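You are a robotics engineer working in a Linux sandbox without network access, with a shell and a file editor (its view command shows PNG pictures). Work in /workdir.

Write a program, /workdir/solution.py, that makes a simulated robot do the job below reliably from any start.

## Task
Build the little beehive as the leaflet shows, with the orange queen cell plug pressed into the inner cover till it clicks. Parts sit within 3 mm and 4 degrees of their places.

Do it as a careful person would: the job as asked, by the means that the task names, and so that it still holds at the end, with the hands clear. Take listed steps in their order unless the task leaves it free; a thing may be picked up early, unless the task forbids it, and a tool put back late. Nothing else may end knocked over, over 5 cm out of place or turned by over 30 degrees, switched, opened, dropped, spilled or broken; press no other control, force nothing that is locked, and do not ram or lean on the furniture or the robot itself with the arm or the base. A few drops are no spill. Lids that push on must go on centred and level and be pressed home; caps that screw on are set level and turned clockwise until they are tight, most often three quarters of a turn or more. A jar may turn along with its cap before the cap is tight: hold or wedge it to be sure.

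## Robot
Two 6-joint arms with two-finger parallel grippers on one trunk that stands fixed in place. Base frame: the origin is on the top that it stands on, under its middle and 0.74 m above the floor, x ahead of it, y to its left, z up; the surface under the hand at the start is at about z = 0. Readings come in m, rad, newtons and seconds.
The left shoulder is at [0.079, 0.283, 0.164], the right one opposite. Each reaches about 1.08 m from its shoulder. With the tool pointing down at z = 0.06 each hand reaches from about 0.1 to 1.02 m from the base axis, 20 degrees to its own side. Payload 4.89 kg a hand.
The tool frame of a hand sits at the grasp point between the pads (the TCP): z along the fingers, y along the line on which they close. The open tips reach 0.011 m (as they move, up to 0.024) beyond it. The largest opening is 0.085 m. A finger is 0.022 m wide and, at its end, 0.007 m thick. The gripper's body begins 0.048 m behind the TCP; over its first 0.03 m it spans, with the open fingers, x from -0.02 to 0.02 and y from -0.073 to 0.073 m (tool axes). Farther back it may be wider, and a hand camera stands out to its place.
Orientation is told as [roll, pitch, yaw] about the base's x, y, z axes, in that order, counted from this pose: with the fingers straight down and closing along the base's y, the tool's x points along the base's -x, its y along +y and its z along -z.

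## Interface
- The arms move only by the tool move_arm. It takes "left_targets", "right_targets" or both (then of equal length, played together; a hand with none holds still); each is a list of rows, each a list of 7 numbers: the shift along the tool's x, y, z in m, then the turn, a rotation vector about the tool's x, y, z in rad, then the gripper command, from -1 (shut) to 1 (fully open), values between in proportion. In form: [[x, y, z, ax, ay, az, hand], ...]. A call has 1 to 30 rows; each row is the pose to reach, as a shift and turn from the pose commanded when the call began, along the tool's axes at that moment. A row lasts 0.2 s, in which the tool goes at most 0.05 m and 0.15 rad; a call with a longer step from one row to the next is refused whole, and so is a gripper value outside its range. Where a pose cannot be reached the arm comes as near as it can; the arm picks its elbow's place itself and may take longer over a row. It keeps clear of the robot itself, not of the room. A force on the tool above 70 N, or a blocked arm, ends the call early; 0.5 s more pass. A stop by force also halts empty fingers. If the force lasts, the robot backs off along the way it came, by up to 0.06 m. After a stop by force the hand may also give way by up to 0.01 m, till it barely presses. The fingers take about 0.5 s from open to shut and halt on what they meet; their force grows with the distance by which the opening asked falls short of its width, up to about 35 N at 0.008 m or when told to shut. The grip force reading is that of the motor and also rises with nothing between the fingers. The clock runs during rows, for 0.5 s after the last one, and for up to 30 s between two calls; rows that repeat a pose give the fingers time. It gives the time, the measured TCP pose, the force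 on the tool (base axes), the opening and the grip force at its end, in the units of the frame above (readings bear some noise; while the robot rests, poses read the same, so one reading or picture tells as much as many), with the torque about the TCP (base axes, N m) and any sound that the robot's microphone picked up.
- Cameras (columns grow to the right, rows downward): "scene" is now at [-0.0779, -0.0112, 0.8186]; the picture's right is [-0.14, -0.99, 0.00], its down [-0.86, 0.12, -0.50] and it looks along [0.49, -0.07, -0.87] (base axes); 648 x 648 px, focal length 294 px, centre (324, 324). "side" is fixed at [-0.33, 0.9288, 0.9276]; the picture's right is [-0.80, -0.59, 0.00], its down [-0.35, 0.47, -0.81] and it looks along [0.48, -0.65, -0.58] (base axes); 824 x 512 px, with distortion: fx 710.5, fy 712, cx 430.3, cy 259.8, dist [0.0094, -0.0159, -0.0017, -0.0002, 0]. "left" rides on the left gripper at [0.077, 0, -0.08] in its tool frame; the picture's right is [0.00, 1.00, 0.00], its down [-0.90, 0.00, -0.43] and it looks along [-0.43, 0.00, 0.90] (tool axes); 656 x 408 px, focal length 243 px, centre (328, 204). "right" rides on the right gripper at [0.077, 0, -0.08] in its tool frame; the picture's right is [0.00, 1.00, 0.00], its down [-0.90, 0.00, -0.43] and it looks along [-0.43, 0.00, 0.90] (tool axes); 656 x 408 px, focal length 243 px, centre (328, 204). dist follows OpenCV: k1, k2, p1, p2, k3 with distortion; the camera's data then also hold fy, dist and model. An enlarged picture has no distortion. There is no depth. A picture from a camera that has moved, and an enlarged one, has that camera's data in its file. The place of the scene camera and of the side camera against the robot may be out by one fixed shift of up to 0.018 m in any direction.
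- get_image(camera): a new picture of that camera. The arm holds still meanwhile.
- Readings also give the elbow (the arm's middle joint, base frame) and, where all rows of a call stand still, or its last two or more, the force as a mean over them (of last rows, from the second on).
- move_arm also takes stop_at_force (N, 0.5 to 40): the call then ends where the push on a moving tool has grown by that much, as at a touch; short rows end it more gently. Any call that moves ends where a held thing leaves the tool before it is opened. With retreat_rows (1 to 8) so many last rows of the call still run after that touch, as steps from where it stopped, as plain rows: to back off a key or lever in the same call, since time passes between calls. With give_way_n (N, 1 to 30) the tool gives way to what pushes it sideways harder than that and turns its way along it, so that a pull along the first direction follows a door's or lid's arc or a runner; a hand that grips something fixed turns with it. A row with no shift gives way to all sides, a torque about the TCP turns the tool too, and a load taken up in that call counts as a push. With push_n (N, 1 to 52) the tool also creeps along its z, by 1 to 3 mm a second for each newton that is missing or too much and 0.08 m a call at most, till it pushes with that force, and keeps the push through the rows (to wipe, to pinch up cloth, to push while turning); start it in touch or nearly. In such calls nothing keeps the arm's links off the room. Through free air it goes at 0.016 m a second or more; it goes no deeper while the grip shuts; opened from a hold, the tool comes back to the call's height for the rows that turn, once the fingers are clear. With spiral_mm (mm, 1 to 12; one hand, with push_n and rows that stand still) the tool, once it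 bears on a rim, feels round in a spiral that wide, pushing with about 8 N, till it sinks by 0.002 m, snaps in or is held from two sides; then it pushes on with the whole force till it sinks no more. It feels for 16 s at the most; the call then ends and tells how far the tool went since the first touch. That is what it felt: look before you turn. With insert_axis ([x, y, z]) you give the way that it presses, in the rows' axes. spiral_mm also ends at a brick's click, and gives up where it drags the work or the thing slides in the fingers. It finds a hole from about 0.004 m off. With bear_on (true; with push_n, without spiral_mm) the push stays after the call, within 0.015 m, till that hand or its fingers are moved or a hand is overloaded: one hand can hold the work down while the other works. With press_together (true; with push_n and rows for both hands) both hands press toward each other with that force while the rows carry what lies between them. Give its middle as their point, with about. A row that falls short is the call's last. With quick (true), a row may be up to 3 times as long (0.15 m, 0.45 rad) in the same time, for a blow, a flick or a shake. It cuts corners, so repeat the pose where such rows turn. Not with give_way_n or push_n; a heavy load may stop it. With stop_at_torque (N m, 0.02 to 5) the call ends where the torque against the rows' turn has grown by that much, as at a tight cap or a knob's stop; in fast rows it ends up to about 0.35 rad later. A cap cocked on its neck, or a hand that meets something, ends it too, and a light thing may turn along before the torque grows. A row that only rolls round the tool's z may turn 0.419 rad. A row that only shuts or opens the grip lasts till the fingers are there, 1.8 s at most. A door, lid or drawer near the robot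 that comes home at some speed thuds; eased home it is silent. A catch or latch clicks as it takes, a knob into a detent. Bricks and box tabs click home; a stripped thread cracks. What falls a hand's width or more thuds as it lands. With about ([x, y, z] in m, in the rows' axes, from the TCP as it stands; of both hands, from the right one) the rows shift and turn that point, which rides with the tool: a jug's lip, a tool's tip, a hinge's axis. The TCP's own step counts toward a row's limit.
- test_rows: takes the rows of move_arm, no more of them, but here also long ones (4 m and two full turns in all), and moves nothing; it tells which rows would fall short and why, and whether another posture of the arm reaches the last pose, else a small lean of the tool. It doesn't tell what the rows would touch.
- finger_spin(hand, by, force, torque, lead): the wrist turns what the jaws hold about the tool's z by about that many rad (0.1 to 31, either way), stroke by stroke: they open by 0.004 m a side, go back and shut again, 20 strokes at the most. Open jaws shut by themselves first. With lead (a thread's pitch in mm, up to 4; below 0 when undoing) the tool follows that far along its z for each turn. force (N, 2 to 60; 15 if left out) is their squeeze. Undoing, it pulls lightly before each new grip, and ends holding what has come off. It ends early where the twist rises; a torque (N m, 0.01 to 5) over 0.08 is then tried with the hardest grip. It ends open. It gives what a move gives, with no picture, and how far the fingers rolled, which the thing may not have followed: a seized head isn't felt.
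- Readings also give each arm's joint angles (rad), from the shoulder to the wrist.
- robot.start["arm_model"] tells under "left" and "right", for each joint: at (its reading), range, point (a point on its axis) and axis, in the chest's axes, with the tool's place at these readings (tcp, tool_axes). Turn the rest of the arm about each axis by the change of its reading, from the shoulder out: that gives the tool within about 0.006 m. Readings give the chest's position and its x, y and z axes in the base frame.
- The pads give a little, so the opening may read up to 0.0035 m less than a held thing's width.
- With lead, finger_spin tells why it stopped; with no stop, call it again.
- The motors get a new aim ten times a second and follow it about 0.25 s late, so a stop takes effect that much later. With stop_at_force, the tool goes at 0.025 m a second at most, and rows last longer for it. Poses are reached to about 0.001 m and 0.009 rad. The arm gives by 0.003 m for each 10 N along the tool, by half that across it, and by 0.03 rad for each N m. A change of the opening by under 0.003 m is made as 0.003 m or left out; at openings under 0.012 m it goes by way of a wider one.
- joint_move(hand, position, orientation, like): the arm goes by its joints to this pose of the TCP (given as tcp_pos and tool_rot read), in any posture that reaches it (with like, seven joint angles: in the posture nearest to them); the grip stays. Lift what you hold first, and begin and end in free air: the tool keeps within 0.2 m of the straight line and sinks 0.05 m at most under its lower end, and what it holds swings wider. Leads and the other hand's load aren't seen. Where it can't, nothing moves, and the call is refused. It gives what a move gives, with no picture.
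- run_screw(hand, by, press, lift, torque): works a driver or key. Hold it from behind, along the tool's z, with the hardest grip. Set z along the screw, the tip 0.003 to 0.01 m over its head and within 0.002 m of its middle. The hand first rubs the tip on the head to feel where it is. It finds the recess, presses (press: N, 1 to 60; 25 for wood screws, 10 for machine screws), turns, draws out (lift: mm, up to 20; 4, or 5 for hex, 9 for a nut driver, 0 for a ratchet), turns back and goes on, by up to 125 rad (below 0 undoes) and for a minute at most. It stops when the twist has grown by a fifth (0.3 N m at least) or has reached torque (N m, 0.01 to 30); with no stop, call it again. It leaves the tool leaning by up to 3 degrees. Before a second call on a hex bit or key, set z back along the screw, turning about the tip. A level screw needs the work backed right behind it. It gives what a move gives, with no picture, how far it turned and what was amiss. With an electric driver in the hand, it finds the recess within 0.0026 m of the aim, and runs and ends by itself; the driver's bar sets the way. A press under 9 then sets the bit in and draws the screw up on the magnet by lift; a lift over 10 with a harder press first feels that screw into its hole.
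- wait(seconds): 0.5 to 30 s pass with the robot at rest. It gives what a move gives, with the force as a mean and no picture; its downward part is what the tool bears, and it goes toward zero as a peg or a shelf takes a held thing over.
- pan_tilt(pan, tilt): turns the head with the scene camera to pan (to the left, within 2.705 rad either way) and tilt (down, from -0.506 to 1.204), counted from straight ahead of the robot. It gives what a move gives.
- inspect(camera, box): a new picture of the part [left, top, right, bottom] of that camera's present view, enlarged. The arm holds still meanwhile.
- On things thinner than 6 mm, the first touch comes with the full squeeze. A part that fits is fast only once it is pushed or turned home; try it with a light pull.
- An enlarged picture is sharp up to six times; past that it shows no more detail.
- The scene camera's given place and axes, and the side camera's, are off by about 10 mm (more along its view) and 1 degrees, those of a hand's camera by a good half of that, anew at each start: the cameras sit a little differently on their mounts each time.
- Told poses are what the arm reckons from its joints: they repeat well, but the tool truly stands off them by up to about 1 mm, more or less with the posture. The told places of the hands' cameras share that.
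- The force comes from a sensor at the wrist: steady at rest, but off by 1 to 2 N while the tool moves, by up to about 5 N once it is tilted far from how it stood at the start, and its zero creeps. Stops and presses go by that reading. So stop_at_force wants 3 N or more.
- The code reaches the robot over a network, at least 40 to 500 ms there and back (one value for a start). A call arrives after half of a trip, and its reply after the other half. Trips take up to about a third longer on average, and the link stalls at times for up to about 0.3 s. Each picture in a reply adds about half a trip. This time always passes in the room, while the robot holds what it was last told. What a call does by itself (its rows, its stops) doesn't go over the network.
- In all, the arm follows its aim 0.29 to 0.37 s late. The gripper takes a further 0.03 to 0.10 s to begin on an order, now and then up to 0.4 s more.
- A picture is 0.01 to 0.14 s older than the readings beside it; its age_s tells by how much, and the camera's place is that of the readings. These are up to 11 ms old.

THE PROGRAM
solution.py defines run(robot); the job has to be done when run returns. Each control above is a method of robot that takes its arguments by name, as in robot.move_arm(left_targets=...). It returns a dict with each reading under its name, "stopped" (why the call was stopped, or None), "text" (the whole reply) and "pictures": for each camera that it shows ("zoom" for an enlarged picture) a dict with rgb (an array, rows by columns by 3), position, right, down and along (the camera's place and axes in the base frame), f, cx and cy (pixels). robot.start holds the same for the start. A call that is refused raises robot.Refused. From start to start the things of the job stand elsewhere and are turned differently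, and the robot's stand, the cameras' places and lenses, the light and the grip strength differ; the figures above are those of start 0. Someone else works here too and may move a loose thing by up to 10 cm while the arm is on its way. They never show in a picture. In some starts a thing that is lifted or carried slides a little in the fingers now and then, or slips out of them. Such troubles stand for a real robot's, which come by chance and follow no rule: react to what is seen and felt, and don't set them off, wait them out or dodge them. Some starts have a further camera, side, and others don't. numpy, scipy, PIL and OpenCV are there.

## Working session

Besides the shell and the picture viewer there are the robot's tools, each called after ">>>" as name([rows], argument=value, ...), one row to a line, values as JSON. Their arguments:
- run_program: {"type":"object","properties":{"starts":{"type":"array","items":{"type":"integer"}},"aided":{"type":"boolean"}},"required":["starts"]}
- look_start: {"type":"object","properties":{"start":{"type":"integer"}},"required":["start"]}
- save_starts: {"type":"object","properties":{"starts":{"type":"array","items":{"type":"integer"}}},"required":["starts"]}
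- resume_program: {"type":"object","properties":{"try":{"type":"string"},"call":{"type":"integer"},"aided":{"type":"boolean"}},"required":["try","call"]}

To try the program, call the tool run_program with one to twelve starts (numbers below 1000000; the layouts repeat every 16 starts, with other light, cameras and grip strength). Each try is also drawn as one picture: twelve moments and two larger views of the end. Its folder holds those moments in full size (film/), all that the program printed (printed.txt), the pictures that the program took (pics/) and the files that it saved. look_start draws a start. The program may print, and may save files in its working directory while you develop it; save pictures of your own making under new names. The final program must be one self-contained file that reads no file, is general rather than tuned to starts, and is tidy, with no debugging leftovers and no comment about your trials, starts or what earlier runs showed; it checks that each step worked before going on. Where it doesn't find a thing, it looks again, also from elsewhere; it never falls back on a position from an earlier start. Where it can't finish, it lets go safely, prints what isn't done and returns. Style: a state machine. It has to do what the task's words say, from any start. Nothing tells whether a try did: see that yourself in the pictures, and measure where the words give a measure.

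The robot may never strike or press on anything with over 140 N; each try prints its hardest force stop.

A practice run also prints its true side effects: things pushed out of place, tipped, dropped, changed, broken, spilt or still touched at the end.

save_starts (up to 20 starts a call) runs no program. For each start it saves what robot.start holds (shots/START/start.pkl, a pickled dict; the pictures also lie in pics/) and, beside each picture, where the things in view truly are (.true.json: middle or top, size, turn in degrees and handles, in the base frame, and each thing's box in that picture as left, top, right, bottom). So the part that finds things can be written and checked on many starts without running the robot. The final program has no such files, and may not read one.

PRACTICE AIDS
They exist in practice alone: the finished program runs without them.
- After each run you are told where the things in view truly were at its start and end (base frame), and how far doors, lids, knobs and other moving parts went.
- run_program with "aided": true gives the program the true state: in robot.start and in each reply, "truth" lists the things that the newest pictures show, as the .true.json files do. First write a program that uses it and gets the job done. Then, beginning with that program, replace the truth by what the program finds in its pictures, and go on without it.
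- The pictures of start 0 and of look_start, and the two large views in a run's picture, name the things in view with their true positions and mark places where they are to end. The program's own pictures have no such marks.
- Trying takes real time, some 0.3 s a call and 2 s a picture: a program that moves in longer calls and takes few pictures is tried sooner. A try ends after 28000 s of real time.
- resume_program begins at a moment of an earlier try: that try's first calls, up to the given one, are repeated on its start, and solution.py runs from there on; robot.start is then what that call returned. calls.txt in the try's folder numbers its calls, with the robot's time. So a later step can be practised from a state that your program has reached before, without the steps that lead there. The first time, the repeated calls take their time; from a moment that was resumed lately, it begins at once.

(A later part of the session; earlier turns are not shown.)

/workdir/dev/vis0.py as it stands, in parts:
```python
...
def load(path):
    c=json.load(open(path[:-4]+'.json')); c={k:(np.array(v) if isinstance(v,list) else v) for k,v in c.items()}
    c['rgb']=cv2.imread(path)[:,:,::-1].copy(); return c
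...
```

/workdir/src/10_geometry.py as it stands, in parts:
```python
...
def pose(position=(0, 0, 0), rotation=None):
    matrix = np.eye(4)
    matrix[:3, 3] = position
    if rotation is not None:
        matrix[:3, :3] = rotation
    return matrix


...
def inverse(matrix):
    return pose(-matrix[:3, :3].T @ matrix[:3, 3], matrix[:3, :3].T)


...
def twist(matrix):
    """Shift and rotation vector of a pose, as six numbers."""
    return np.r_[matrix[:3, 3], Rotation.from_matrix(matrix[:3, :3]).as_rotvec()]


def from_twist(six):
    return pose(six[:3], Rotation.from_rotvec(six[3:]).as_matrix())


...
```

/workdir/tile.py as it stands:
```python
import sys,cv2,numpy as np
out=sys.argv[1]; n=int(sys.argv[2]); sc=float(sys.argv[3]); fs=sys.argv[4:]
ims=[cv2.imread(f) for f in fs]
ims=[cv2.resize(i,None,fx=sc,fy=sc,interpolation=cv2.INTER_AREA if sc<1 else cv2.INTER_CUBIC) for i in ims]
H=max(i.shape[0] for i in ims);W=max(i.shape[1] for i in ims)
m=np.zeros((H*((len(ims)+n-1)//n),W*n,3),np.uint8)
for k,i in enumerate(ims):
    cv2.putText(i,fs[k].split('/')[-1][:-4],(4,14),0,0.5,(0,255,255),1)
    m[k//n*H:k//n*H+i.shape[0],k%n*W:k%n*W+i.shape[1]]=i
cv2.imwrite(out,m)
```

View /workdir/start0/pics/000_scene.png

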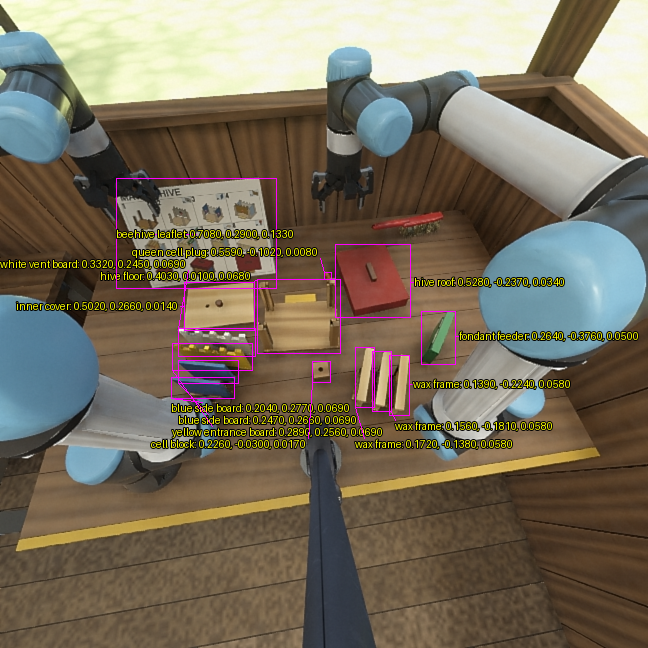

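View /workdir/runs/007_start67/film.png

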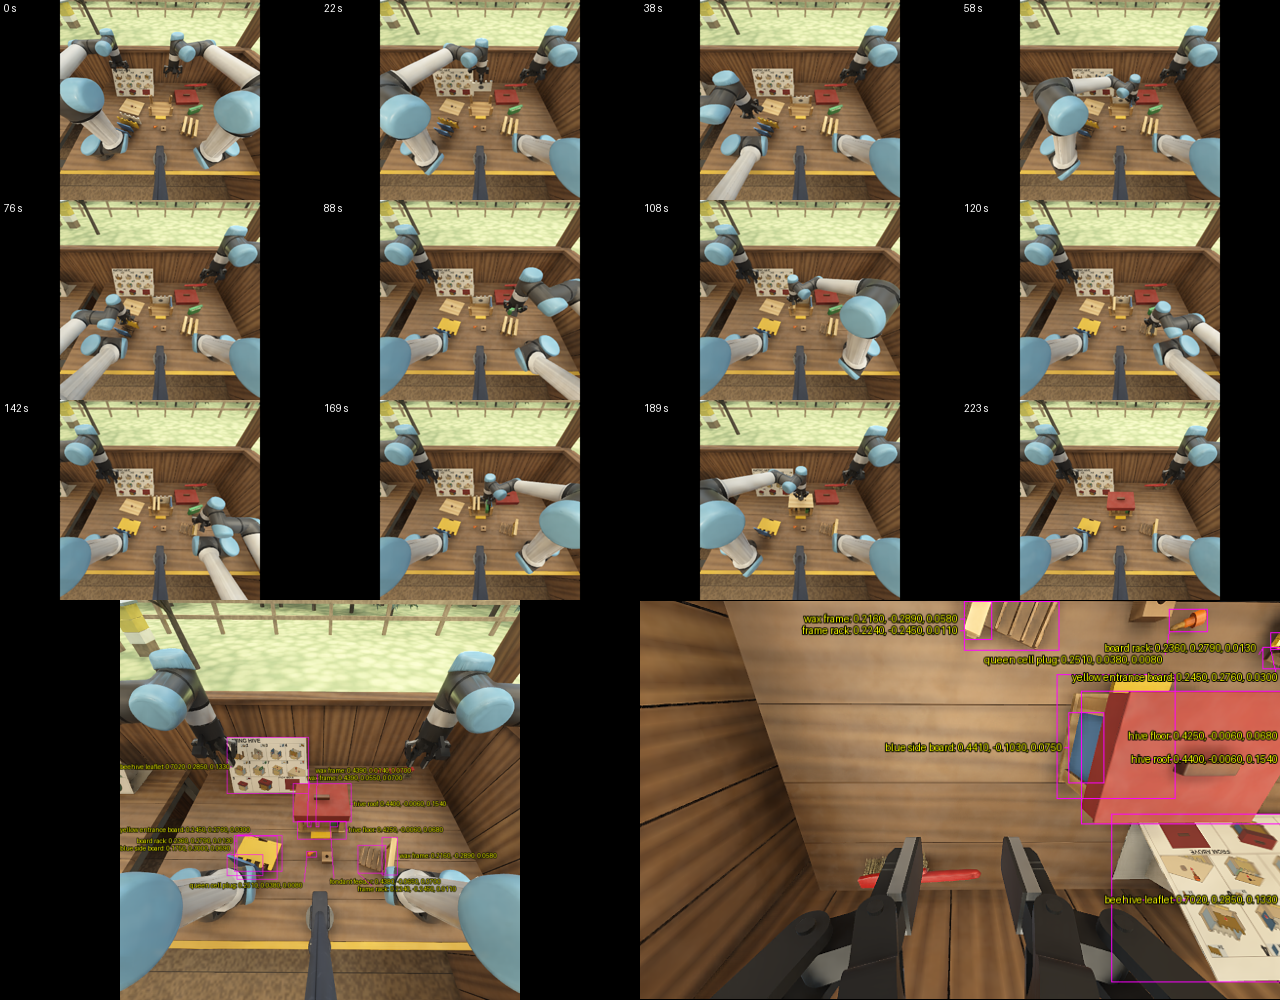

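```bash
cd /workdir && for s in 58 67 83; do echo == $s; cut -c1-260 runs/007_start$s/printed.txt | head -60; done
```

```text
== 58
HELD white vent board 0.0081 24.7 [[1, -1, 0, 0, 0], [0, 0, 7, 0, 0], [1, 0, 7, 0, 0]]
   seat err -0.4 [[1, 0, 7, 0, 0], [0, -1, 7, 0, 0]]
HELD blue side board 0.0081 24.8 [[0, 1, 0, 0, 0], [1, 0, 0, 1, 0], [1, 0, 0, 0, 0]]
   seat err -0.3 [[1, 0, -1, 0, 0], [1, 0, 0, 0, 0]]
HELD blue side board 0.0081 25.2 [[0, 0, 0, -1, 0], [0, 0, 0, -1, 0], [-1, 0, 0, 0, 0]]
   seat err -0.1 [[-1, 0, 0, 0, 0], [0, -1, 0, 0, 0]]
HELD yellow entrance board 0.0081 25.0 [[0, 0, 0, 0, 0], [0, 0, 0, 0, 0], [1, 0, 0, 0, 0]]
   seat err -0.2 [[0, 1, 0, 0, 0], [0, 1, 0, 0, 0]]
HELD wax frame 0.0216 24.7 [[0, 1, 9, 0, 1], [0, 1, 9, 1, 1], [0, 1, 10, 0, 1]]
   seat err -0.1 [[0, 1, 10, 0, 0], [-1, 1, 9, 0, 0]]
HELD wax frame 0.0216 25.0 [[-1, 0, 0, 0, 0], [0, 0, 0, 0, 0], [0, 0, 0, 1, 0]]
   seat err 0.2 [[-1, 0, -1, 0, 0], [0, 0, 0, 0, 0]]
HELD wax frame 0.0216 24.9 [[0, 0, 0, -1, 0], [0, 0, 0, -1, 0], [0, -1, 0, -1, 0]]
   seat err -0.5 [[0, -1, 0, 0, 0], [0, -1, 0, -1, 0]]
MISSED fondant feeder
HELD inner cover 0.0221 24.2 [[0, 1, 0, -1, 1], [0, 0, 0, 0, 0], [0, 0, 8, 1, 0]]
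   seat err -4.2 [[0, 1, 7, 1, 0], [0, 0, 7, 1, 0]]
   >> 232.8 stopped in row 5 (right hand): the held thing left the tool; the commanded pose is now the measured one {'heard': 'thud'}
HELD hive roof 0.0 19.0 [[0, 0, 0, 0, 0], [-3, 1, 244, 0, 0], [-173, -260, 247, -86, 0]]
DROPPED {'name': 'hive roof', 'centre': [0.542, -0.427, 0.034], 'size': [0.242, 0.182, 0.068], 'yaw': 87.0, 'tilt': 0, 'foot_top_z': [0.0, 0.068]}
== 67
HELD white vent board 0.0082 41.8 [[-1, 0, 0, 0, 0], [0, 0, 7, 0, 0], [-1, 0, 6, 0, 0]]
   seat err -0.5 [[0, -1, 6, 0, 0], [0, 0, 7, 0, 0]]
HELD blue side board 0.0082 42.0 [[0, 0, 0, 0, 0], [1, 0, 1, 0, 0], [0, 0, 0, 0, 0]]
   seat err -0.0 [[1, 0, -1, 0, 0], [1, 1, 0, 0, 0]]
MISSED blue side board
   >> 82.3 stopped in row 7 (left hand): the held thing left the tool; the commanded pose is now the measured one {'heard': 'thud'}
HELD yellow entrance board 0.0 33.2 [[0, -1, 28, -1, 1], [0, -2, 28, 0, 1], [5, 95, 242, 51, 90]]
DROPPED {'name': 'yellow entrance board', 'centre': [0.245, 0.276, 0.03], 'size': [0.18, 0.008, 0.122], 'yaw': -103.0, 'tilt': 90, 'foot_top_z': [0.026, 0.034]}
HELD wax frame 0.0215 41.9 [[-1, 0, 0, 0, 1], [0, 1, 0, 0, 1], [0, 1, 0, 0, 1]]
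   seat err -0.6 [[0, 1, 0, 0, 1], [0, 0, 1, 0, 1]]
HELD wax frame 0.0215 42.0 [[0, -1, 0, -1, 1], [0, 0, 1, 0, 1], [0, 0, 10, 0, 0]]
   seat err -0.9 [[0, -1, 9, 0, 0], [1, 0, 9, 0, 0]]
MOVED wax frame [ 0.006 -0.001  0.   ] 0
MISSED wax frame
   >> 148.8 stopped in row 7 (right hand): the arm was blocked (upper arm on something outside); the commanded pose is now the measured one {'the right upper arm leant on something, up to 73 N': '', 'hardest press of base, trunk or arm so far': '70 N', 'stops 
   >> 150.4 None {'the right upper arm leant on something, up to 49 N': '', 'hardest press of base, trunk or arm so far': '70 N', 'stops so far': 1}
   >> 153.1 None {'the right upper arm leant on something, up to 18 N': '', 'hardest press of base, trunk or arm so far': '70 N', 'stops so far': 1}
   >> 154.7 None {'hardest press of base, trunk or arm so far': '70 N', 'stops so far': 1}
   >> 156.1 None {'hardest press of base, trunk or arm so far': '70 N', 'stops so far': 1}
   >> 157.9 None {'hardest press of base, trunk or arm so far': '70 N', 'stops so far': 1}
   >> 160.6 None {'hardest press of base, trunk or arm so far': '70 N', 'stops so far': 1}
HELD fondant feeder 0.0215 41.5 [[0, 0, 0, 0, 0], [0, 0, 0, -1, 1], [-1, 0, 0, 0, 1]]
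   >> 162.0 None {'hardest press of base, trunk or arm so far': '70 N', 'stops so far': 1}
   >> 168.0 stopped in row 13 (right hand): the force on the tool changed by as much as was asked; the commanded pose now lies on the row's line, as far along as the tool got {'hardest press of base, trunk or arm so far': '70 N', 'stops so far': 1}
   seat err -0.2 [[-1, 0, 0, 0, 1], [-1, -1, 0, 0, 1]]
   >> 169.4 None {'hardest press of base, trunk or arm so far': '70 N', 'stops so far': 1}
   >> 171.0 None {'hardest press of base, trunk or arm so far': '70 N', 'stops so far': 1}
   >> 173.3 None {'hardest press of base, trunk or arm so far': '70 N', 'stops so far': 1}
   >> 174.7 None {'hardest press of base, trunk or arm so far': '70 N', 'stops so far': 1}
   >> 176.7 None {'hardest press of base, trunk or arm so far': '70 N', 'stops so far': 1}
   >> 179.4 None {'hardest press of base, trunk or arm so far': '70 N', 'stops so far': 1}
   >> 181.5 None {'hardest press of base, trunk or arm so far': '70 N', 'stops so far': 1}
   >> 182.9 None {'hardest press of base, trunk or arm so far': '70 N', 'stops so far': 1}
   >> 184.9 None {'hardest press of base, trunk or arm so far': '70 N', 'stops so far': 1}
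   >> 187.1 None {'hardest press of base, trunk or arm so far': '70 N', 'stops so far': 1}
HELD inner cover 0.0218 41.2 [[-1, 0, 0, 0, 0], [0, 0, 0, 0, 0], [-1, 0, 4, -3, 0]]
   >> 189.0 None {'hardest press of base, trunk or arm so far': '70 N', 'stops so far': 1}
   >> 190.3 None {'hardest press of base, trunk or arm so far': '70 N', 'stops so far': 1}
   seat err -3.2 [[0, 0, 4, -3, 0], [0, 0, 4, -3, 0]]
   >> 191.7 None {'hardest press of base, trunk or arm so far': '70 N', 'stops so far': 1}
   >> 193.3 None {'hardest press of base, trunk or arm so far': '70 N', 'stops so far': 1}
   >> 195.8 None {'hardest press of base, trunk or arm so far': '70 N', 'stops so far': 1}
   >> 199.0 None {'hardest press of base, trunk or arm so far': '70 N', 'stops so far': 1}
   >> 201.1 None {'hardest press of base, trunk or arm so far': '70 N', 'stops so far': 1}
   >> 203.7 None {'hardest press of base, trunk or arm so far': '70 N', 'stops so far': 1}
   >> 205.1 None {'hardest press of base, trunk or arm so far': '70 N', 'stops so far': 1}
   >> 206.5 None {'hardest press of base, trunk or arm so far': '70 N', 'stops so far': 1}
   >> 208.3 None {'hardest press of base, trunk or arm so far': '70 N', 'stops so far': 1}
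   >> 213.7 None {'hardest press of base, trunk or arm so far': '70 N', 'stops so far': 1}
HELD hive roof 0.0179 42.1 [[0, 0, 0, 0, 0], [0, 0, 0, 0, 0], [-1, 0, 0, 0, 0]]
   >> 215.2 None {'hardest press of base, trunk or arm so far': '70 N', 'stops so far': 1}
   >> 216.5 None {'hardest press of base, trunk or arm so far': '70 N', 'stops so far': 1}
   seat err -4.6 [[-1, -1, 0, -1, 0], [-1, -1, 0, -1, 0]]
   >> 217.9 None {'hardest press of base, trunk or arm so far': '70 N', 'stops so far': 1}
   >> 219.3 None {'hardest press of base, trunk or arm so far': '70 N', 'stops so far': 1}
   >> 222.6 None {'hardest press of base, trunk or arm so far': '70 N', 'stops so far': 1}
== 83
HELD white vent board 0.008 29.5 [[0, 0, 0, 0, 0], [0, 0, -1, 0, 0], [0, 0, 0, 0, 0]]
   seat err -0.9 [[0, 0, 0, 0, 0], [0, 0, 0, 0, 0]]
HELD blue side board 0.008 29.9 [[0, 0, 0, 0, 0], [0, -1, 0, 0, 0], [0, 0, 6, 0, 1]]
   seat err -0.0 [[0, 0, 6, 0, 0], [0, 0, 6, 0, 0]]
MISSED blue side board
HELD yellow entrance board 0.008 29.4 [[0, 0, 0, 1, 0], [0, 0, 1, 0, 0], [0, 0, 0, 0, 0]]
   seat err 0.3 [[1, 0, 0, 0, 0], [0, 0, 0, 0, 0]]
HELD wax frame 0.0216 30.0 [[1, 0, 0, 0, 0], [0, 0, 0, -1, 0], [0, 0, 0, 0, 0]]
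   seat err 0.5 [[1, 0, 0, 0, 0], [0, 0, 0, 0, 0]]
MOVED wax frame [-0.016 -0.043  0.   ] 0
HELD wax frame 0.0216 29.4 [[0, 0, 0, 0, 0], [0, 0, 0, 0, 0], [0, 0, 1, 0, 1]]
   seat err -0.9 [[0, 0, 0, 0, 0], [0, 0, 1, 0, 0]]
MOVED wax frame [-0.009 -0.044  0.   ] 0
MISSED wax frame
   >> 154.7 stopped in row 7 (right hand): the arm was blocked (upper arm on something outside); the commanded pose is now the measured one {'the right upper arm leant on something, up to 73 N': '', 'hardest press of base, trunk or arm so far': '71 N', 'stops 
   >> 156.2 None {'the right upper arm leant on something, up to 61 N': '', 'hardest press of base, trunk or arm so far': '71 N', 'stops so far': 1}
   >> 158.7 None {'hardest press of base, trunk or arm so far': '71 N', 'stops so far': 1}
   >> 160.6 None {'hardest press of base, trunk or arm so far': '71 N', 'stops so far': 1}
   >> 162.4 stopped in row 4 (right hand): the held thing left the tool; the commanded pose is now the measured one {'hardest press of base, trunk or arm so far': '71 N', 'stops so far': 1}
   >> 164.1 None {'hardest press of base, trunk or arm so far': '71 N', 'stops so far': 1}
   >> 166.6 None {'hardest press of base, trunk or arm so far': '71 N', 'stops so far': 1}
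HELD fondant feeder 0.0 21.7 [[-4, 45, 42, 2, 60], [-4, 43, 228, 2, 60], [-5, -255, 228, -68, 60]]
DROPPED {'name': 'fondant feeder', 'centre': [0.445, -0.323, 0.038], 'size': [0.03, 0.142, 0.1], 'yaw': 22.0, 'tilt': 60, 'foot_top_z': [0.0, 0.077]}
   >> 168.7 None {'hardest press of base, trunk or arm so far': '71 N', 'stops so far': 1}
   >> 170.8 None {'hardest press of base, trunk or arm so far': '71 N', 'stops so far': 1}
   >> 172.1 None {'hardest press of base, trunk or arm so far': '71 N', 'stops so far': 1}
   >> 174.0 None {'hardest press of base, trunk or arm so far': '71 N', 'stops so far': 1}
   >> 176.4 None {'hardest press of base, trunk or arm so far': '71 N', 'stops so far': 1}
   >> 177.9 None {'hardest press of base, trunk or arm so far': '71 N', 'stops so far': 1}
   >> 179.2 None {'hardest press of base, trunk or arm so far': '71 N', 'stops so far': 1}
   >> 181.2 None {'hardest press of base, trunk or arm so far': '71 N', 'stops so far': 1}
   >> 184.2 None {'hardest press of base, trunk or arm so far': '71 N', 'stops so far': 1}
HELD inner cover 0.022 30.0 [[-1, 0, 0, -1, 0], [-1, 0, 0, 0, 0], [0, 0, 0, 0, 0]]
   >> 185.8 None {'hardest press of base, trunk or arm so far': '71 N', 'stops so far': 1}
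   >> 187.0 stopped in row 2 (left hand): the force on the tool changed by as much as was asked; the commanded pose now lies on the row's line, as far along as the tool got {'hardest press of base, trunk or arm so far': '71 N', 'stops so far': 1}
   seat err 5.1 [[-1, 0, 6, 0, 0], [0, 0, 5, 0, 0]]
   >> 188.3 None {'hardest press of base, trunk or arm so far': '71 N', 'stops so far': 1}
   >> 190.4 None {'hardest press of base, trunk or arm so far': '71 N', 'stops so far': 1}
   >> 192.8 None {'hardest press of base, trunk or arm so far': '71 N', 'stops so far': 1}
   >> 195.9 None {'hardest press of base, trunk or arm so far': '71 N', 'stops so far': 1}
   >> 197.6 None {'hardest press of base, trunk or arm so far': '71 N', 'stops so far': 1}
   >> 200.0 None {'hardest press of base, trunk or arm so far': '71 N', 'stops so far': 1}
   >> 201.3 None {'hardest press of base, trunk or arm so far': '71 N', 'stops so far': 1}
   >> 202.8 None {'hardest press of base, trunk or arm so far': '71 N', 'stops so far': 1}
   >> 204.5 None {'hardest press of base, trunk or arm so far': '71 N', 'stops so far': 1}
   >> 209.8 None {'hardest press of base, trunk or arm so far': '71 N', 'stops so far': 1}
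HELD hive roof 0.0181 30.2 [[0, 0, 0, 0, 0], [0, 0, 0, 0, 0], [0, 1, 0, 0, 0]]
   >> 211.3 None {'hardest press of base, trunk or arm so far': '71 N', 'stops so far': 1}
   >> 212.5 None {'hardest press of base, trunk or arm so far': '71 N', 'stops so far': 1}
   seat err -3.3 [[1, 0, 0, -1, 0], [-1, 1, 0, 0, 1]]
   >> 213.8 None {'hardest press of base, trunk or arm so far': '71 N', 'stops so far': 1}
   >> 215.1 None {'hardest press of base, trunk or arm so far': '71 N', 'stops so far': 1}
   >> 218.2 None {'hardest press of base, trunk or arm so far': '71 N', 'stops so far': 1}
```

```bash
cd /workdir && cat > dev/logshow.py <<'E'
import pickle,sys,numpy as np
L=pickle.load(open(sys.argv[1]+'/log.pkl','rb')); a,b=int(sys.argv[2]),int(sys.argv[3]); name=sys.argv[4] if len(sys.argv)>4 else None
for i,(n,kw,r) in enumerate(L):
    if not a<=i<=b: continue
    h='left' if 'left_targets' in kw else 'right' if 'right_targets' in kw else kw.get('hand')
    s=f'{i} {n} '
    if h and 'refused' not in r: s+=f"{h} t={r['time_s']} n={len(kw.get(h+'_targets',[]))} {r[h+'_tcp_pos']} rot{r[h+'_tool_rot']} F{r[h+'_contact_force']} w{r[h+'_width']} ff{r[h+'_finger_force']} {(r['stopped'] or '')[:50]} {r.get('heard','')}"
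    else: s+=str({k:v for k,v in kw.items() if 'targets' not in k})+r.get('refused','')
    if name: s+=' | '+str([(t['centre'],t['yaw'],t['tilt']) for t in r.get('truth',[]) if name in t['name']])
    print(s)
E
python3 - <<'E'
import pickle
for s in (58,67,83):
    L=pickle.load(open(f'/workdir/runs/007_start{s}/log.pkl','rb'))
    print(s,[(i,r.get('heard'),(r.get('stopped') or '')[:30]) for i,(n,kw,r) in enumerate(L) if r.get('heard') or 'left the tool' in (r.get('stopped') or '')])
E
```

```text
58 [(124, 'thud', 'stopped in row 5 (right hand):')]
67 [(44, 'thud', 'stopped in row 7 (left hand): ')]
83 [(92, None, 'stopped in row 4 (right hand):')]
```

```bash
cd /workdir && python3 dev/logshow.py runs/007_start58 119 126 roof | cut -c1-330; python3 dev/logshow.py runs/007_start67 38 46 yellow | cut -c1-330;  python3 dev/logshow.py runs/007_start83 86 95 feeder | cut -c1-330; python3 dev/logshow.py runs/007_start58 90 104 feeder | cut -c1-330
```

```text
119 move_arm right t=225.4 n=5 [0.5409, -0.4241, 0.1132] rot[0.0, 0.0, -1.625] F[-0.1, 0.1, -0.2] w0.0447 ff0.1   | [([0.54, -0.424, 0.034], 87.0, 0)]
120 get_image {'camera': 'right'} | [([0.54, -0.424, 0.034], 87.0, 0)]
121 move_arm right t=228.0 n=1 [0.5407, -0.4232, 0.0744] rot[0.002, -0.002, -1.625] F[-0.3, -0.1, 0.5] w0.0447 ff0.1   | [([0.54, -0.424, 0.034], 87.0, 0)]
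122 move_arm right t=229.6 n=2 [0.5406, -0.4234, 0.0743] rot[0.0, -0.002, -1.624] F[0.2, -0.4, 0.3] w0.0179 ff24.6   | [([0.541, -0.424, 0.034], 87.0, 0)]
123 move_arm right t=231.1 n=3 [0.5396, -0.4241, 0.104] rot[0.002, -0.002, -1.625] F[0.1, 0.2, -3.1] w0.0179 ff24.8   | [([0.54, -0.425, 0.064], 87.0, 0)]
124 move_arm right t=232.8 n=5 [0.5395, -0.4248, 0.3183] rot[0.003, 0.004, -1.62] F[-0.5, 0.9, -0.4] w0.0 ff17.8 stopped in row 5 (right hand): the held thing left thud | [([0.542, -0.427, 0.034], 87.0, 0)]
125 move_arm right t=235.8 n=11 [0.4011, -0.1474, 0.3204] rot[-0.003, -0.003, -0.124] F[0.0, 0.1, -0.2] w0.0 ff19.0   | [([0.542, -0.427, 0.034], 87.0, 0)]
126 get_image {'camera': 'right'} | [([0.542, -0.427, 0.034], 87.0, 0)]
38 move_arm left t=72.3 n=3 [0.2582, 0.2724, 0.1755] rot[-0.002, -0.002, 1.258] F[-0.1, -0.2, 0.2] w0.0281 ff0.0   | [([0.258, 0.272, 0.069], -108.0, 0)]
39 get_image {'camera': 'left'} | [([0.258, 0.272, 0.069], -108.0, 0)]
40 move_arm left t=75.7 n=2 [0.2586, 0.2718, 0.1177] rot[0.0, 0.002, 1.251] F[0.0, 0.0, 0.7] w0.0281 ff0.0   | [([0.258, 0.272, 0.069], -108.0, 0)]
41 move_arm left t=77.1 n=2 [0.2586, 0.2718, 0.1178] rot[0.0, 0.002, 1.251] F[-0.3, 0.0, 1.0] w0.0082 ff41.3   | [([0.258, 0.272, 0.069], -108.0, 0)]
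42 move_arm left t=78.7 n=4 [0.2576, 0.2718, 0.1483] rot[-0.002, 0.002, 1.26] F[-0.3, 0.1, -1.1] w0.0082 ff41.8   | [([0.258, 0.272, 0.071], -108.0, 1)]
43 move_arm left t=80.4 n=4 [0.258, 0.2721, 0.32] rot[-0.001, -0.004, 1.252] F[0.0, 0.2, -1.2] w0.0082 ff41.7   | [([0.259, 0.272, 0.243], -108.0, 1)]
44 move_arm left t=82.3 n=21 [0.2917, 0.1921, 0.3203] rot[0.002, 0.002, 0.446] F[-0.3, -0.3, 0.5] w0.0 ff33.2 stopped in row 7 (left hand): the held thing left  thud | [([0.245, 0.276, 0.03], -103.0, 90)]
45 get_image {'camera': 'left'} | [([0.245, 0.276, 0.03], -103.0, 90)]
46 inspect {'camera': 'scene', 'box': [187, 237, 461, 511]} | [([0.245, 0.276, 0.03], -103.0, 90)]
86 move_arm right t=152.7 n=4 [0.2133, -0.2883, 0.3099] rot[-0.005, -0.002, -0.349] F[0.0, 0.5, -0.6] w0.04 ff0.0   | [([0.401, -0.334, 0.05], 20.0, 0)]
87 move_arm right t=154.7 n=7 [0.3598, -0.3238, 0.3107] rot[0.0, 0.003, -1.026] F[-0.6, 0.6, 0.3] w0.0448 ff0.1 stopped in row 7 (right hand): the arm was blocked  | [([0.401, -0.334, 0.05], 20.0, 0)]
88 move_arm right t=156.2 n=4 [0.3995, -0.3341, 0.1448] rot[-0.009, 0.005, -1.222] F[-0.1, -0.2, 0.0] w0.0448 ff0.1   | [([0.401, -0.334, 0.05], 20.0, 0)]
89 get_image {'camera': 'right'} | [([0.401, -0.334, 0.05], 20.0, 0)]
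90 move_arm right t=158.7 n=1 [0.4009, -0.3342, 0.1038] rot[0.004, 0.0, -1.222] F[-0.1, 1.0, 1.0] w0.0448 ff0.2   | [([0.401, -0.334, 0.05], 20.0, 0)]
91 move_arm right t=160.6 n=2 [0.4009, -0.3342, 0.104] rot[0.004, 0.0, -1.222] F[0.0, 0.4, 0.3] w0.022 ff29.7   | [([0.401, -0.335, 0.05], 20.0, 0)]
92 move_arm right t=162.4 n=4 [0.4012, -0.3338, 0.1343] rot[0.004, 0.0, -1.222] F[0.0, 0.1, -0.6] w0.0 ff21.7 stopped in row 4 (right hand): the held thing left  | [([0.445, -0.323, 0.038], 22.0, 60)]
93 move_arm right t=164.1 n=5 [0.4012, -0.334, 0.3199] rot[0.007, 0.0, -1.222] F[0.3, 0.8, -1.2] w0.0 ff21.5   | [([0.445, -0.323, 0.038], 22.0, 60)]
94 move_arm right t=166.6 n=9 [0.4401, -0.066, 0.3192] rot[-0.005, 0.005, 0.002] F[-0.3, 0.1, 0.0] w0.0 ff21.7   | [([0.445, -0.323, 0.038], 22.0, 60)]
95 get_image {'camera': 'right'} | [([0.445, -0.323, 0.038], 22.0, 60)]
90 move_arm right t=171.0 n=5 [0.3344, -0.4156, 0.32] rot[0.005, 0.002, -0.038] F[0.1, -0.4, -0.9] w0.0216 ff24.7   | [([0.333, -0.533, 0.05], -42.0, 0)]
91 move_arm right t=174.0 n=11 [0.3804, -0.1444, 0.3187] rot[-0.002, 0.0, 1.454] F[0.1, -0.3, -0.9] w0.0216 ff24.9   | [([0.333, -0.533, 0.05], -42.0, 0)]
92 get_image {'camera': 'right'} | [([0.333, -0.533, 0.05], -42.0, 0)]
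93 move_arm right t=175.3 n=2 [0.3809, -0.1456, 0.2399] rot[-0.002, 0.0, 1.443] F[-0.2, -0.1, -0.5] w0.0216 ff25.2   | [([0.333, -0.533, 0.05], -42.0, 0)]
94 move_arm right t=181.2 n=13 [0.381, -0.1448, 0.1202] rot[0.0, 0.001, 1.452] F[0.2, -0.8, 0.8] w0.0216 ff24.9 stopped in row 13 (right hand): the force on the t  | [([0.333, -0.533, 0.05], -42.0, 0)]
95 move_arm right t=182.6 n=2 [0.381, -0.1448, 0.1202] rot[0.0, 0.001, 1.452] F[0.2, -0.4, 0.5] w0.0312 ff0.0   | [([0.333, -0.533, 0.05], -42.0, 0)]
96 move_arm right t=184.4 n=5 [0.3806, -0.1448, 0.3102] rot[-0.002, 0.0, 1.452] F[0.6, 0.2, -0.7] w0.0312 ff0.0   | [([0.333, -0.533, 0.05], -42.0, 0)]
97 move_arm right t=187.4 n=19 [0.3551, -0.3549, 0.3107] rot[0.0, -0.006, 2.821] F[-0.4, 0.0, -0.3] w0.0452 ff0.0   | [([0.333, -0.533, 0.05], -42.0, 0)]
98 move_arm right t=188.3 n=9 [0.3551, -0.3548, 0.3097] rot[0.009, -0.005, 2.82] F[-0.5, 0.1, 0.2] w0.0452 ff0.1   | [([0.333, -0.533, 0.05], -42.0, 0)]
99 get_image {'camera': 'right'} | [([0.333, -0.533, 0.05], -42.0, 0)]
100 move_arm right t=189.6 n=9 [0.3552, -0.3547, 0.3087] rot[0.009, -0.005, 2.829] F[-0.1, 0.2, -0.5] w0.0452 ff0.1   | [([0.333, -0.533, 0.05], -42.0, 0)]
101 move_arm right t=190.9 n=2 [0.3552, -0.3547, 0.3086] rot[0.009, -0.005, 2.829] F[-0.1, 0.2, -0.6] w0.0 ff20.2   | [([0.333, -0.533, 0.05], -42.0, 0)]
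102 move_arm right t=191.9 n=9 [0.3552, -0.3547, 0.3086] rot[0.009, -0.005, 2.829] F[0.1, 0.1, -0.5] w0.0447 ff0.0   | [([0.333, -0.533, 0.05], -42.0, 0)]
103 move_arm right t=196.9 n=21 [0.4196, -0.329, 0.4006] rot[-0.007, 0.0, 0.002] F[0.2, 0.3, -0.6] w0.0447 ff0.1   | [([0.333, -0.533, 0.05], -42.0, 0)]
104 move_arm left t=198.5 n=4 [0.4401, 0.2382, 0.3106] rot[0.0, 0.002, -0.553] F[0.4, 0.0, -0.2] w0.0452 ff0.0   | [([0.333, -0.533, 0.05], -42.0, 0)]
```

```bash
cd /workdir && python3 - <<'E'
import pickle
L=pickle.load(open('runs/007_start58/log.pkl','rb'))
for i in (98,99,100): print(i,L[i][0],L[i][2]['text'][:1500],'\n')
E
```

```text
98 move_arm time_s: 188.3
left_tcp_pos: [0.4208, 0.3293, 0.4006]
left_tool_rot: [0.002, -0.002, -0.002]
left_contact_force: [0.3, 0.0, 0.0]
left_ft_torque: [-0.02, 0.01, 0.0]
left_width: 0.0304
left_finger_force: 0.0
left_joint angles: [-0.122, -0.33, 0.0, 1.703, 1.375, 1.573, -0.124]
left_elbow: [-0.0757, 0.396, 0.5658]
right_tcp_pos: [0.3551, -0.3548, 0.3097]
right_tool_rot: [0.009, -0.005, 2.82]
right_contact_force: [-0.5, 0.1, 0.2]
right_ft_torque: [0.01, -0.08, 0.02]
right_width: 0.0452
right_finger_force: 0.1
right_joint angles: [-0.234, -0.538, 0.0, 2.049, 1.504, 1.58, -3.054]
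right_elbow: [-0.1501, -0.363, 0.529]
right hand out of reach, approached as far as the arm can: row 1 (row 1: joint 6 at its end (1 is at the shoulder); short by 0.027 m and 0.122 rad)
right joints allow a turn about the tool's z of: [6.109, 0.0]
chest position: [0.0002, -0.0001, 0.1639]
chest axes: [[1.0, 0.0, 0.0], [0.0, 1.0, 0.0], [0.0, 0.0, 1.0]]
head pan, tilt: [-0.236, 1.063] 

99 get_image taken 

100 move_arm time_s: 189.6
left_tcp_pos: [0.4208, 0.3293, 0.4006]
left_tool_rot: [0.002, -0.002, -0.002]
left_contact_force: [0.4, 0.0, -0.5]
left_ft_torque: [-0.03, 0.03, 0.01]
left_width: 0.0304
left_finger_force: 0.0
left_joint angles: [-0.122, -0.33, 0.0, 1.703, 1.375, 1.573, -0.124]
left_elbow: [-0.0757, 0.396, 0.5658]
right_tcp_pos: [0.3552, -0.3547, 0.3087]
right_tool_rot: [0.009, -0.005, 2.829]
right_contact_force: [-0.1, 0.2, -0.5]
right_ft_torque: [-0.02, -0.02, 0.02]
right_width: 0.0452
right_finger_force: 0.1
right_joint angles: [-0.234, -0.539, 0.0, 2.053, 1.508, 1.58, -3.063]
right_elbow: [-0.1501, -0.363, 0.529]
right hand out of reach, approached as far as the arm can: row 1 (row 1: joint 6 at its end (1 is at the shoulder); short by 0.03 m and 0.122 rad)
right joints allow a turn about the tool's z of: [6.109, 0.0]
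chest position: [0.0002, -0.0001, 0.1639]
chest axes: [[1.0, 0.0, 0.0], [0.0, 1.0, 0.0], [0.0, 0.0, 1.0]]
head pan, tilt: [-0.236, 1.063] 
```

```bash
cd /workdir && cat > tmp/cmd.py <<'E'
import pickle,sys
exec(open('src/10_geometry.py').read())
R0=np.diag([-1.,1.,-1.])
np.set_printoptions(precision=1,suppress=True,linewidth=200)
L=pickle.load(open(sys.argv[1]+'/log.pkl','rb'))
def T(r,h): return pose(r[h+'_tcp_pos'],Rotation.from_euler('xyz',r[h+'_tool_rot']).as_matrix()@R0)
C={h:T(L[0][2],h) for h in('left','right')}
for i,(n,kw,r) in enumerate(L[:int(sys.argv[2])]):
    if n=='move_arm':
        for h in C:
            if h+'_targets' in kw:
                row=np.array(kw[h+'_targets'][-1][:6]); C[h]=C[h]@from_twist(row)
                e=twist(inverse(C[h])@T(r,h))*1e3
                print(i,h[0],'mv',np.round(np.linalg.norm(row[:3])*1e3),np.round(np.linalg.norm(row[3:])*1e3),'err',e,(r['stopped'] or '')[:40])
                if r['stopped']: C[h]=T(r,h)
E
python3 tmp/cmd.py runs/005_start0 60 2>&1 | head -5; python3 tmp/cmd.py runs/006_start0 75
```

```text
Traceback (most recent call last):
  File "/workdir/tmp/cmd.py", line 5, in <module>
    L=pickle.load(open(sys.argv[1]+'/log.pkl','rb'))
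                  ~~~~^^^^^^^^^^^^^^^^^^^^^^^^^^^^^
FileNotFoundError: [Errno 2] No such file or directory: 'runs/005_start0/log.pkl'
1 l mv 127.0 0.0 err [ 0.4 -0.1  0.7  0.  -3.   0. ] 
2 r mv 251.0 2.0 err [ 0.   0.6  0.1 -3.  -4.  -2. ] 
5 l mv 152.0 1326.0 err [-0.2  0.4  0.2 -2.  -4.  -3.6] 
6 l mv 120.0 6.0 err [-0.3  0.3 -0.6 -2.   1.   3.9] 
8 l mv 26.0 9.0 err [ 0.   0.1 -0.6 -2.  -2.   2.4] 
9 l mv 0.0 3.0 err [ 0.2 -0.2 -0.2 -0.  -5.   0.8] 
10 l mv 1.0 4.0 err [ 0.4 -0.3  0.3  4.   1.  -0.8] 
11 l mv 41.0 7.0 err [-0.   0.  -0.3  4.  -2.  -2.3] 
12 l mv 0.0 0.0 err [ 0.  -0.2 -0.4 -3.  -1.  -2.3] 
14 l mv 29.0 7.0 err [-0.3  0.5  0.4 -1.  -4.  -4.9] 
15 l mv 157.0 4.0 err [ 0.1  0.8  0.2  1.  -1.   0.6] 
18 l mv 228.0 2979.0 err [ 0.2 -0.6  0.2  0.9 -6.2 -3.5] 
21 l mv 52.0 8.0 err [ 0.  -0.3  0.2 -1.1 -3.2  0.4] 
22 l mv 0.0 5.0 err [ 0.   0.2 -0.  -3.1 -0.2  4.4] 
23 l mv 1.0 5.0 err [-0.1  0.1 -0.1  3.9  4.8 -0.7] 
25 l mv 132.0 10.0 err [-0.3 -0.3 -4.9  1.9 -2.2  2.2] stopped in row 14 (left hand): the force
26 l mv 0.0 0.0 err [0. 0. 0. 0. 0. 0.] 
27 l mv 70.0 0.0 err [-0.1 -0.1 -0.7 -2.  -2.  -0. ] 
29 l mv 108.0 0.0 err [ 0.2 -0.2 -0.6 -2.  -2.  -0. ] 
30 l mv 260.0 2987.0 err [ 0.8  1.2 -0.8  4.3 -3.3 -5.6] 
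31 l mv 121.0 8.0 err [ 0.3  0.4 -1.3  1.3 -0.3 -2.1] 
33 l mv 26.0 5.0 err [ 0.1  1.3 -0.7 -1.7  2.6  1.4] 
34 l mv 1.0 5.0 err [-0.   0.8 -1.1  2.2 -2.4 -2.2] 
35 l mv 1.0 7.0 err [-0.1  0.3 -0.5 -0.7  1.7 -5.7] 
36 l mv 40.0 6.0 err [-0.3  0.4 -0.5 -2.7 -0.4 -2.3] 
37 l mv 0.0 0.0 err [-0.2  0.5 -0.6 -2.7 -0.4 -2.3] 
39 l mv 30.0 4.0 err [ 0.3  0.8 -0.8 -4.7 -2.4  1.2] 
40 l mv 156.0 4.0 err [ 0.4  0.8 -0.2  1.3 -4.4 -4.4] 
43 l mv 219.0 1419.0 err [ 0.7 -0.4 -0.2 -4.1 -3.9 -4.7] 
46 l mv 52.0 2.0 err [ 0.8  0.1 -0.3 -4.1 -3.9 -5.9] 
47 l mv 0.0 1.0 err [ 1.1  0.3 -0.3 -2.1 -3.9 -7.2] 
49 l mv 132.0 2.0 err [  0.2   0.3 -21.7  -1.2  -3.9  -0.5] stopped in row 13 (left hand): the force
50 l mv 0.0 0.0 err [ 0.1 -0.   0.   0.   0.   0. ] 
51 l mv 70.0 0.0 err [ 0.4 -0.  -0.1 -0.  -2.   0. ] 
53 l mv 93.0 0.0 err [-0.8  0.1 -0.5  0.   0.   0. ] 
54 l mv 257.0 1420.0 err [ 0.5 -0.  -0.9  3.   2.  -6.6] 
55 l mv 120.0 7.0 err [ 0.3 -0.1 -1.3 -6.   4.  -3.1] 
57 l mv 25.0 10.0 err [ 0.   0.8 -0.6 -6.  -1.   0.4] 
58 l mv 1.0 6.0 err [ 0.7  0.1 -0.8 -2.   0.9 -3.2] 
59 l mv 1.0 6.0 err [ 0.4  0.5 -1.1  2.   0.9 -6.8] 
60 l mv 41.0 5.0 err [-0.2  0.4 -0.9  4.   2.9 -1.3] 
61 l mv 0.0 0.0 err [-0.2  0.3 -1.  -5.   2.9 -1.3] 
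63 l mv 30.0 9.0 err [ 0.2  0.4 -0.8 -5.   2.9 -4.9] 
64 l mv 156.0 4.0 err [ 0.5  0.3 -0.8 -3.   2.9 -3.4] 
67 l mv 402.0 1412.0 err [-1.  -0.   0.4  0.4  5.4  0.3] 
70 l mv 51.0 5.0 err [-1.1  0.6 -0.  -1.6  7.4  2.1] 
71 l mv 1.0 3.0 err [-0.7  0.3 -0.5 -3.6  0.4 -4.2] 
72 l mv 1.0 10.0 err [-0.3  0.1 -0.6 -5.6  2.4 -2.5] 
74 l mv 132.0 3.0 err [-0.6  0.6 -4.6 -0.6  4.4 -1.8] stopped in row 14 (left hand): the force
```

```bash
cd /workdir && python3 tile.py tmp/a.png 3 0.75 runs/005_start0/pics/0{06,10,13,17,21,25,28,32,36,40,44,47}_zoom.png && python3 tile.py tmp/b.png 3 0.75 runs/005_start0/pics/0{53,57,62,67,71,75,78,82}_zoom.png
```

```text
(no output)
```

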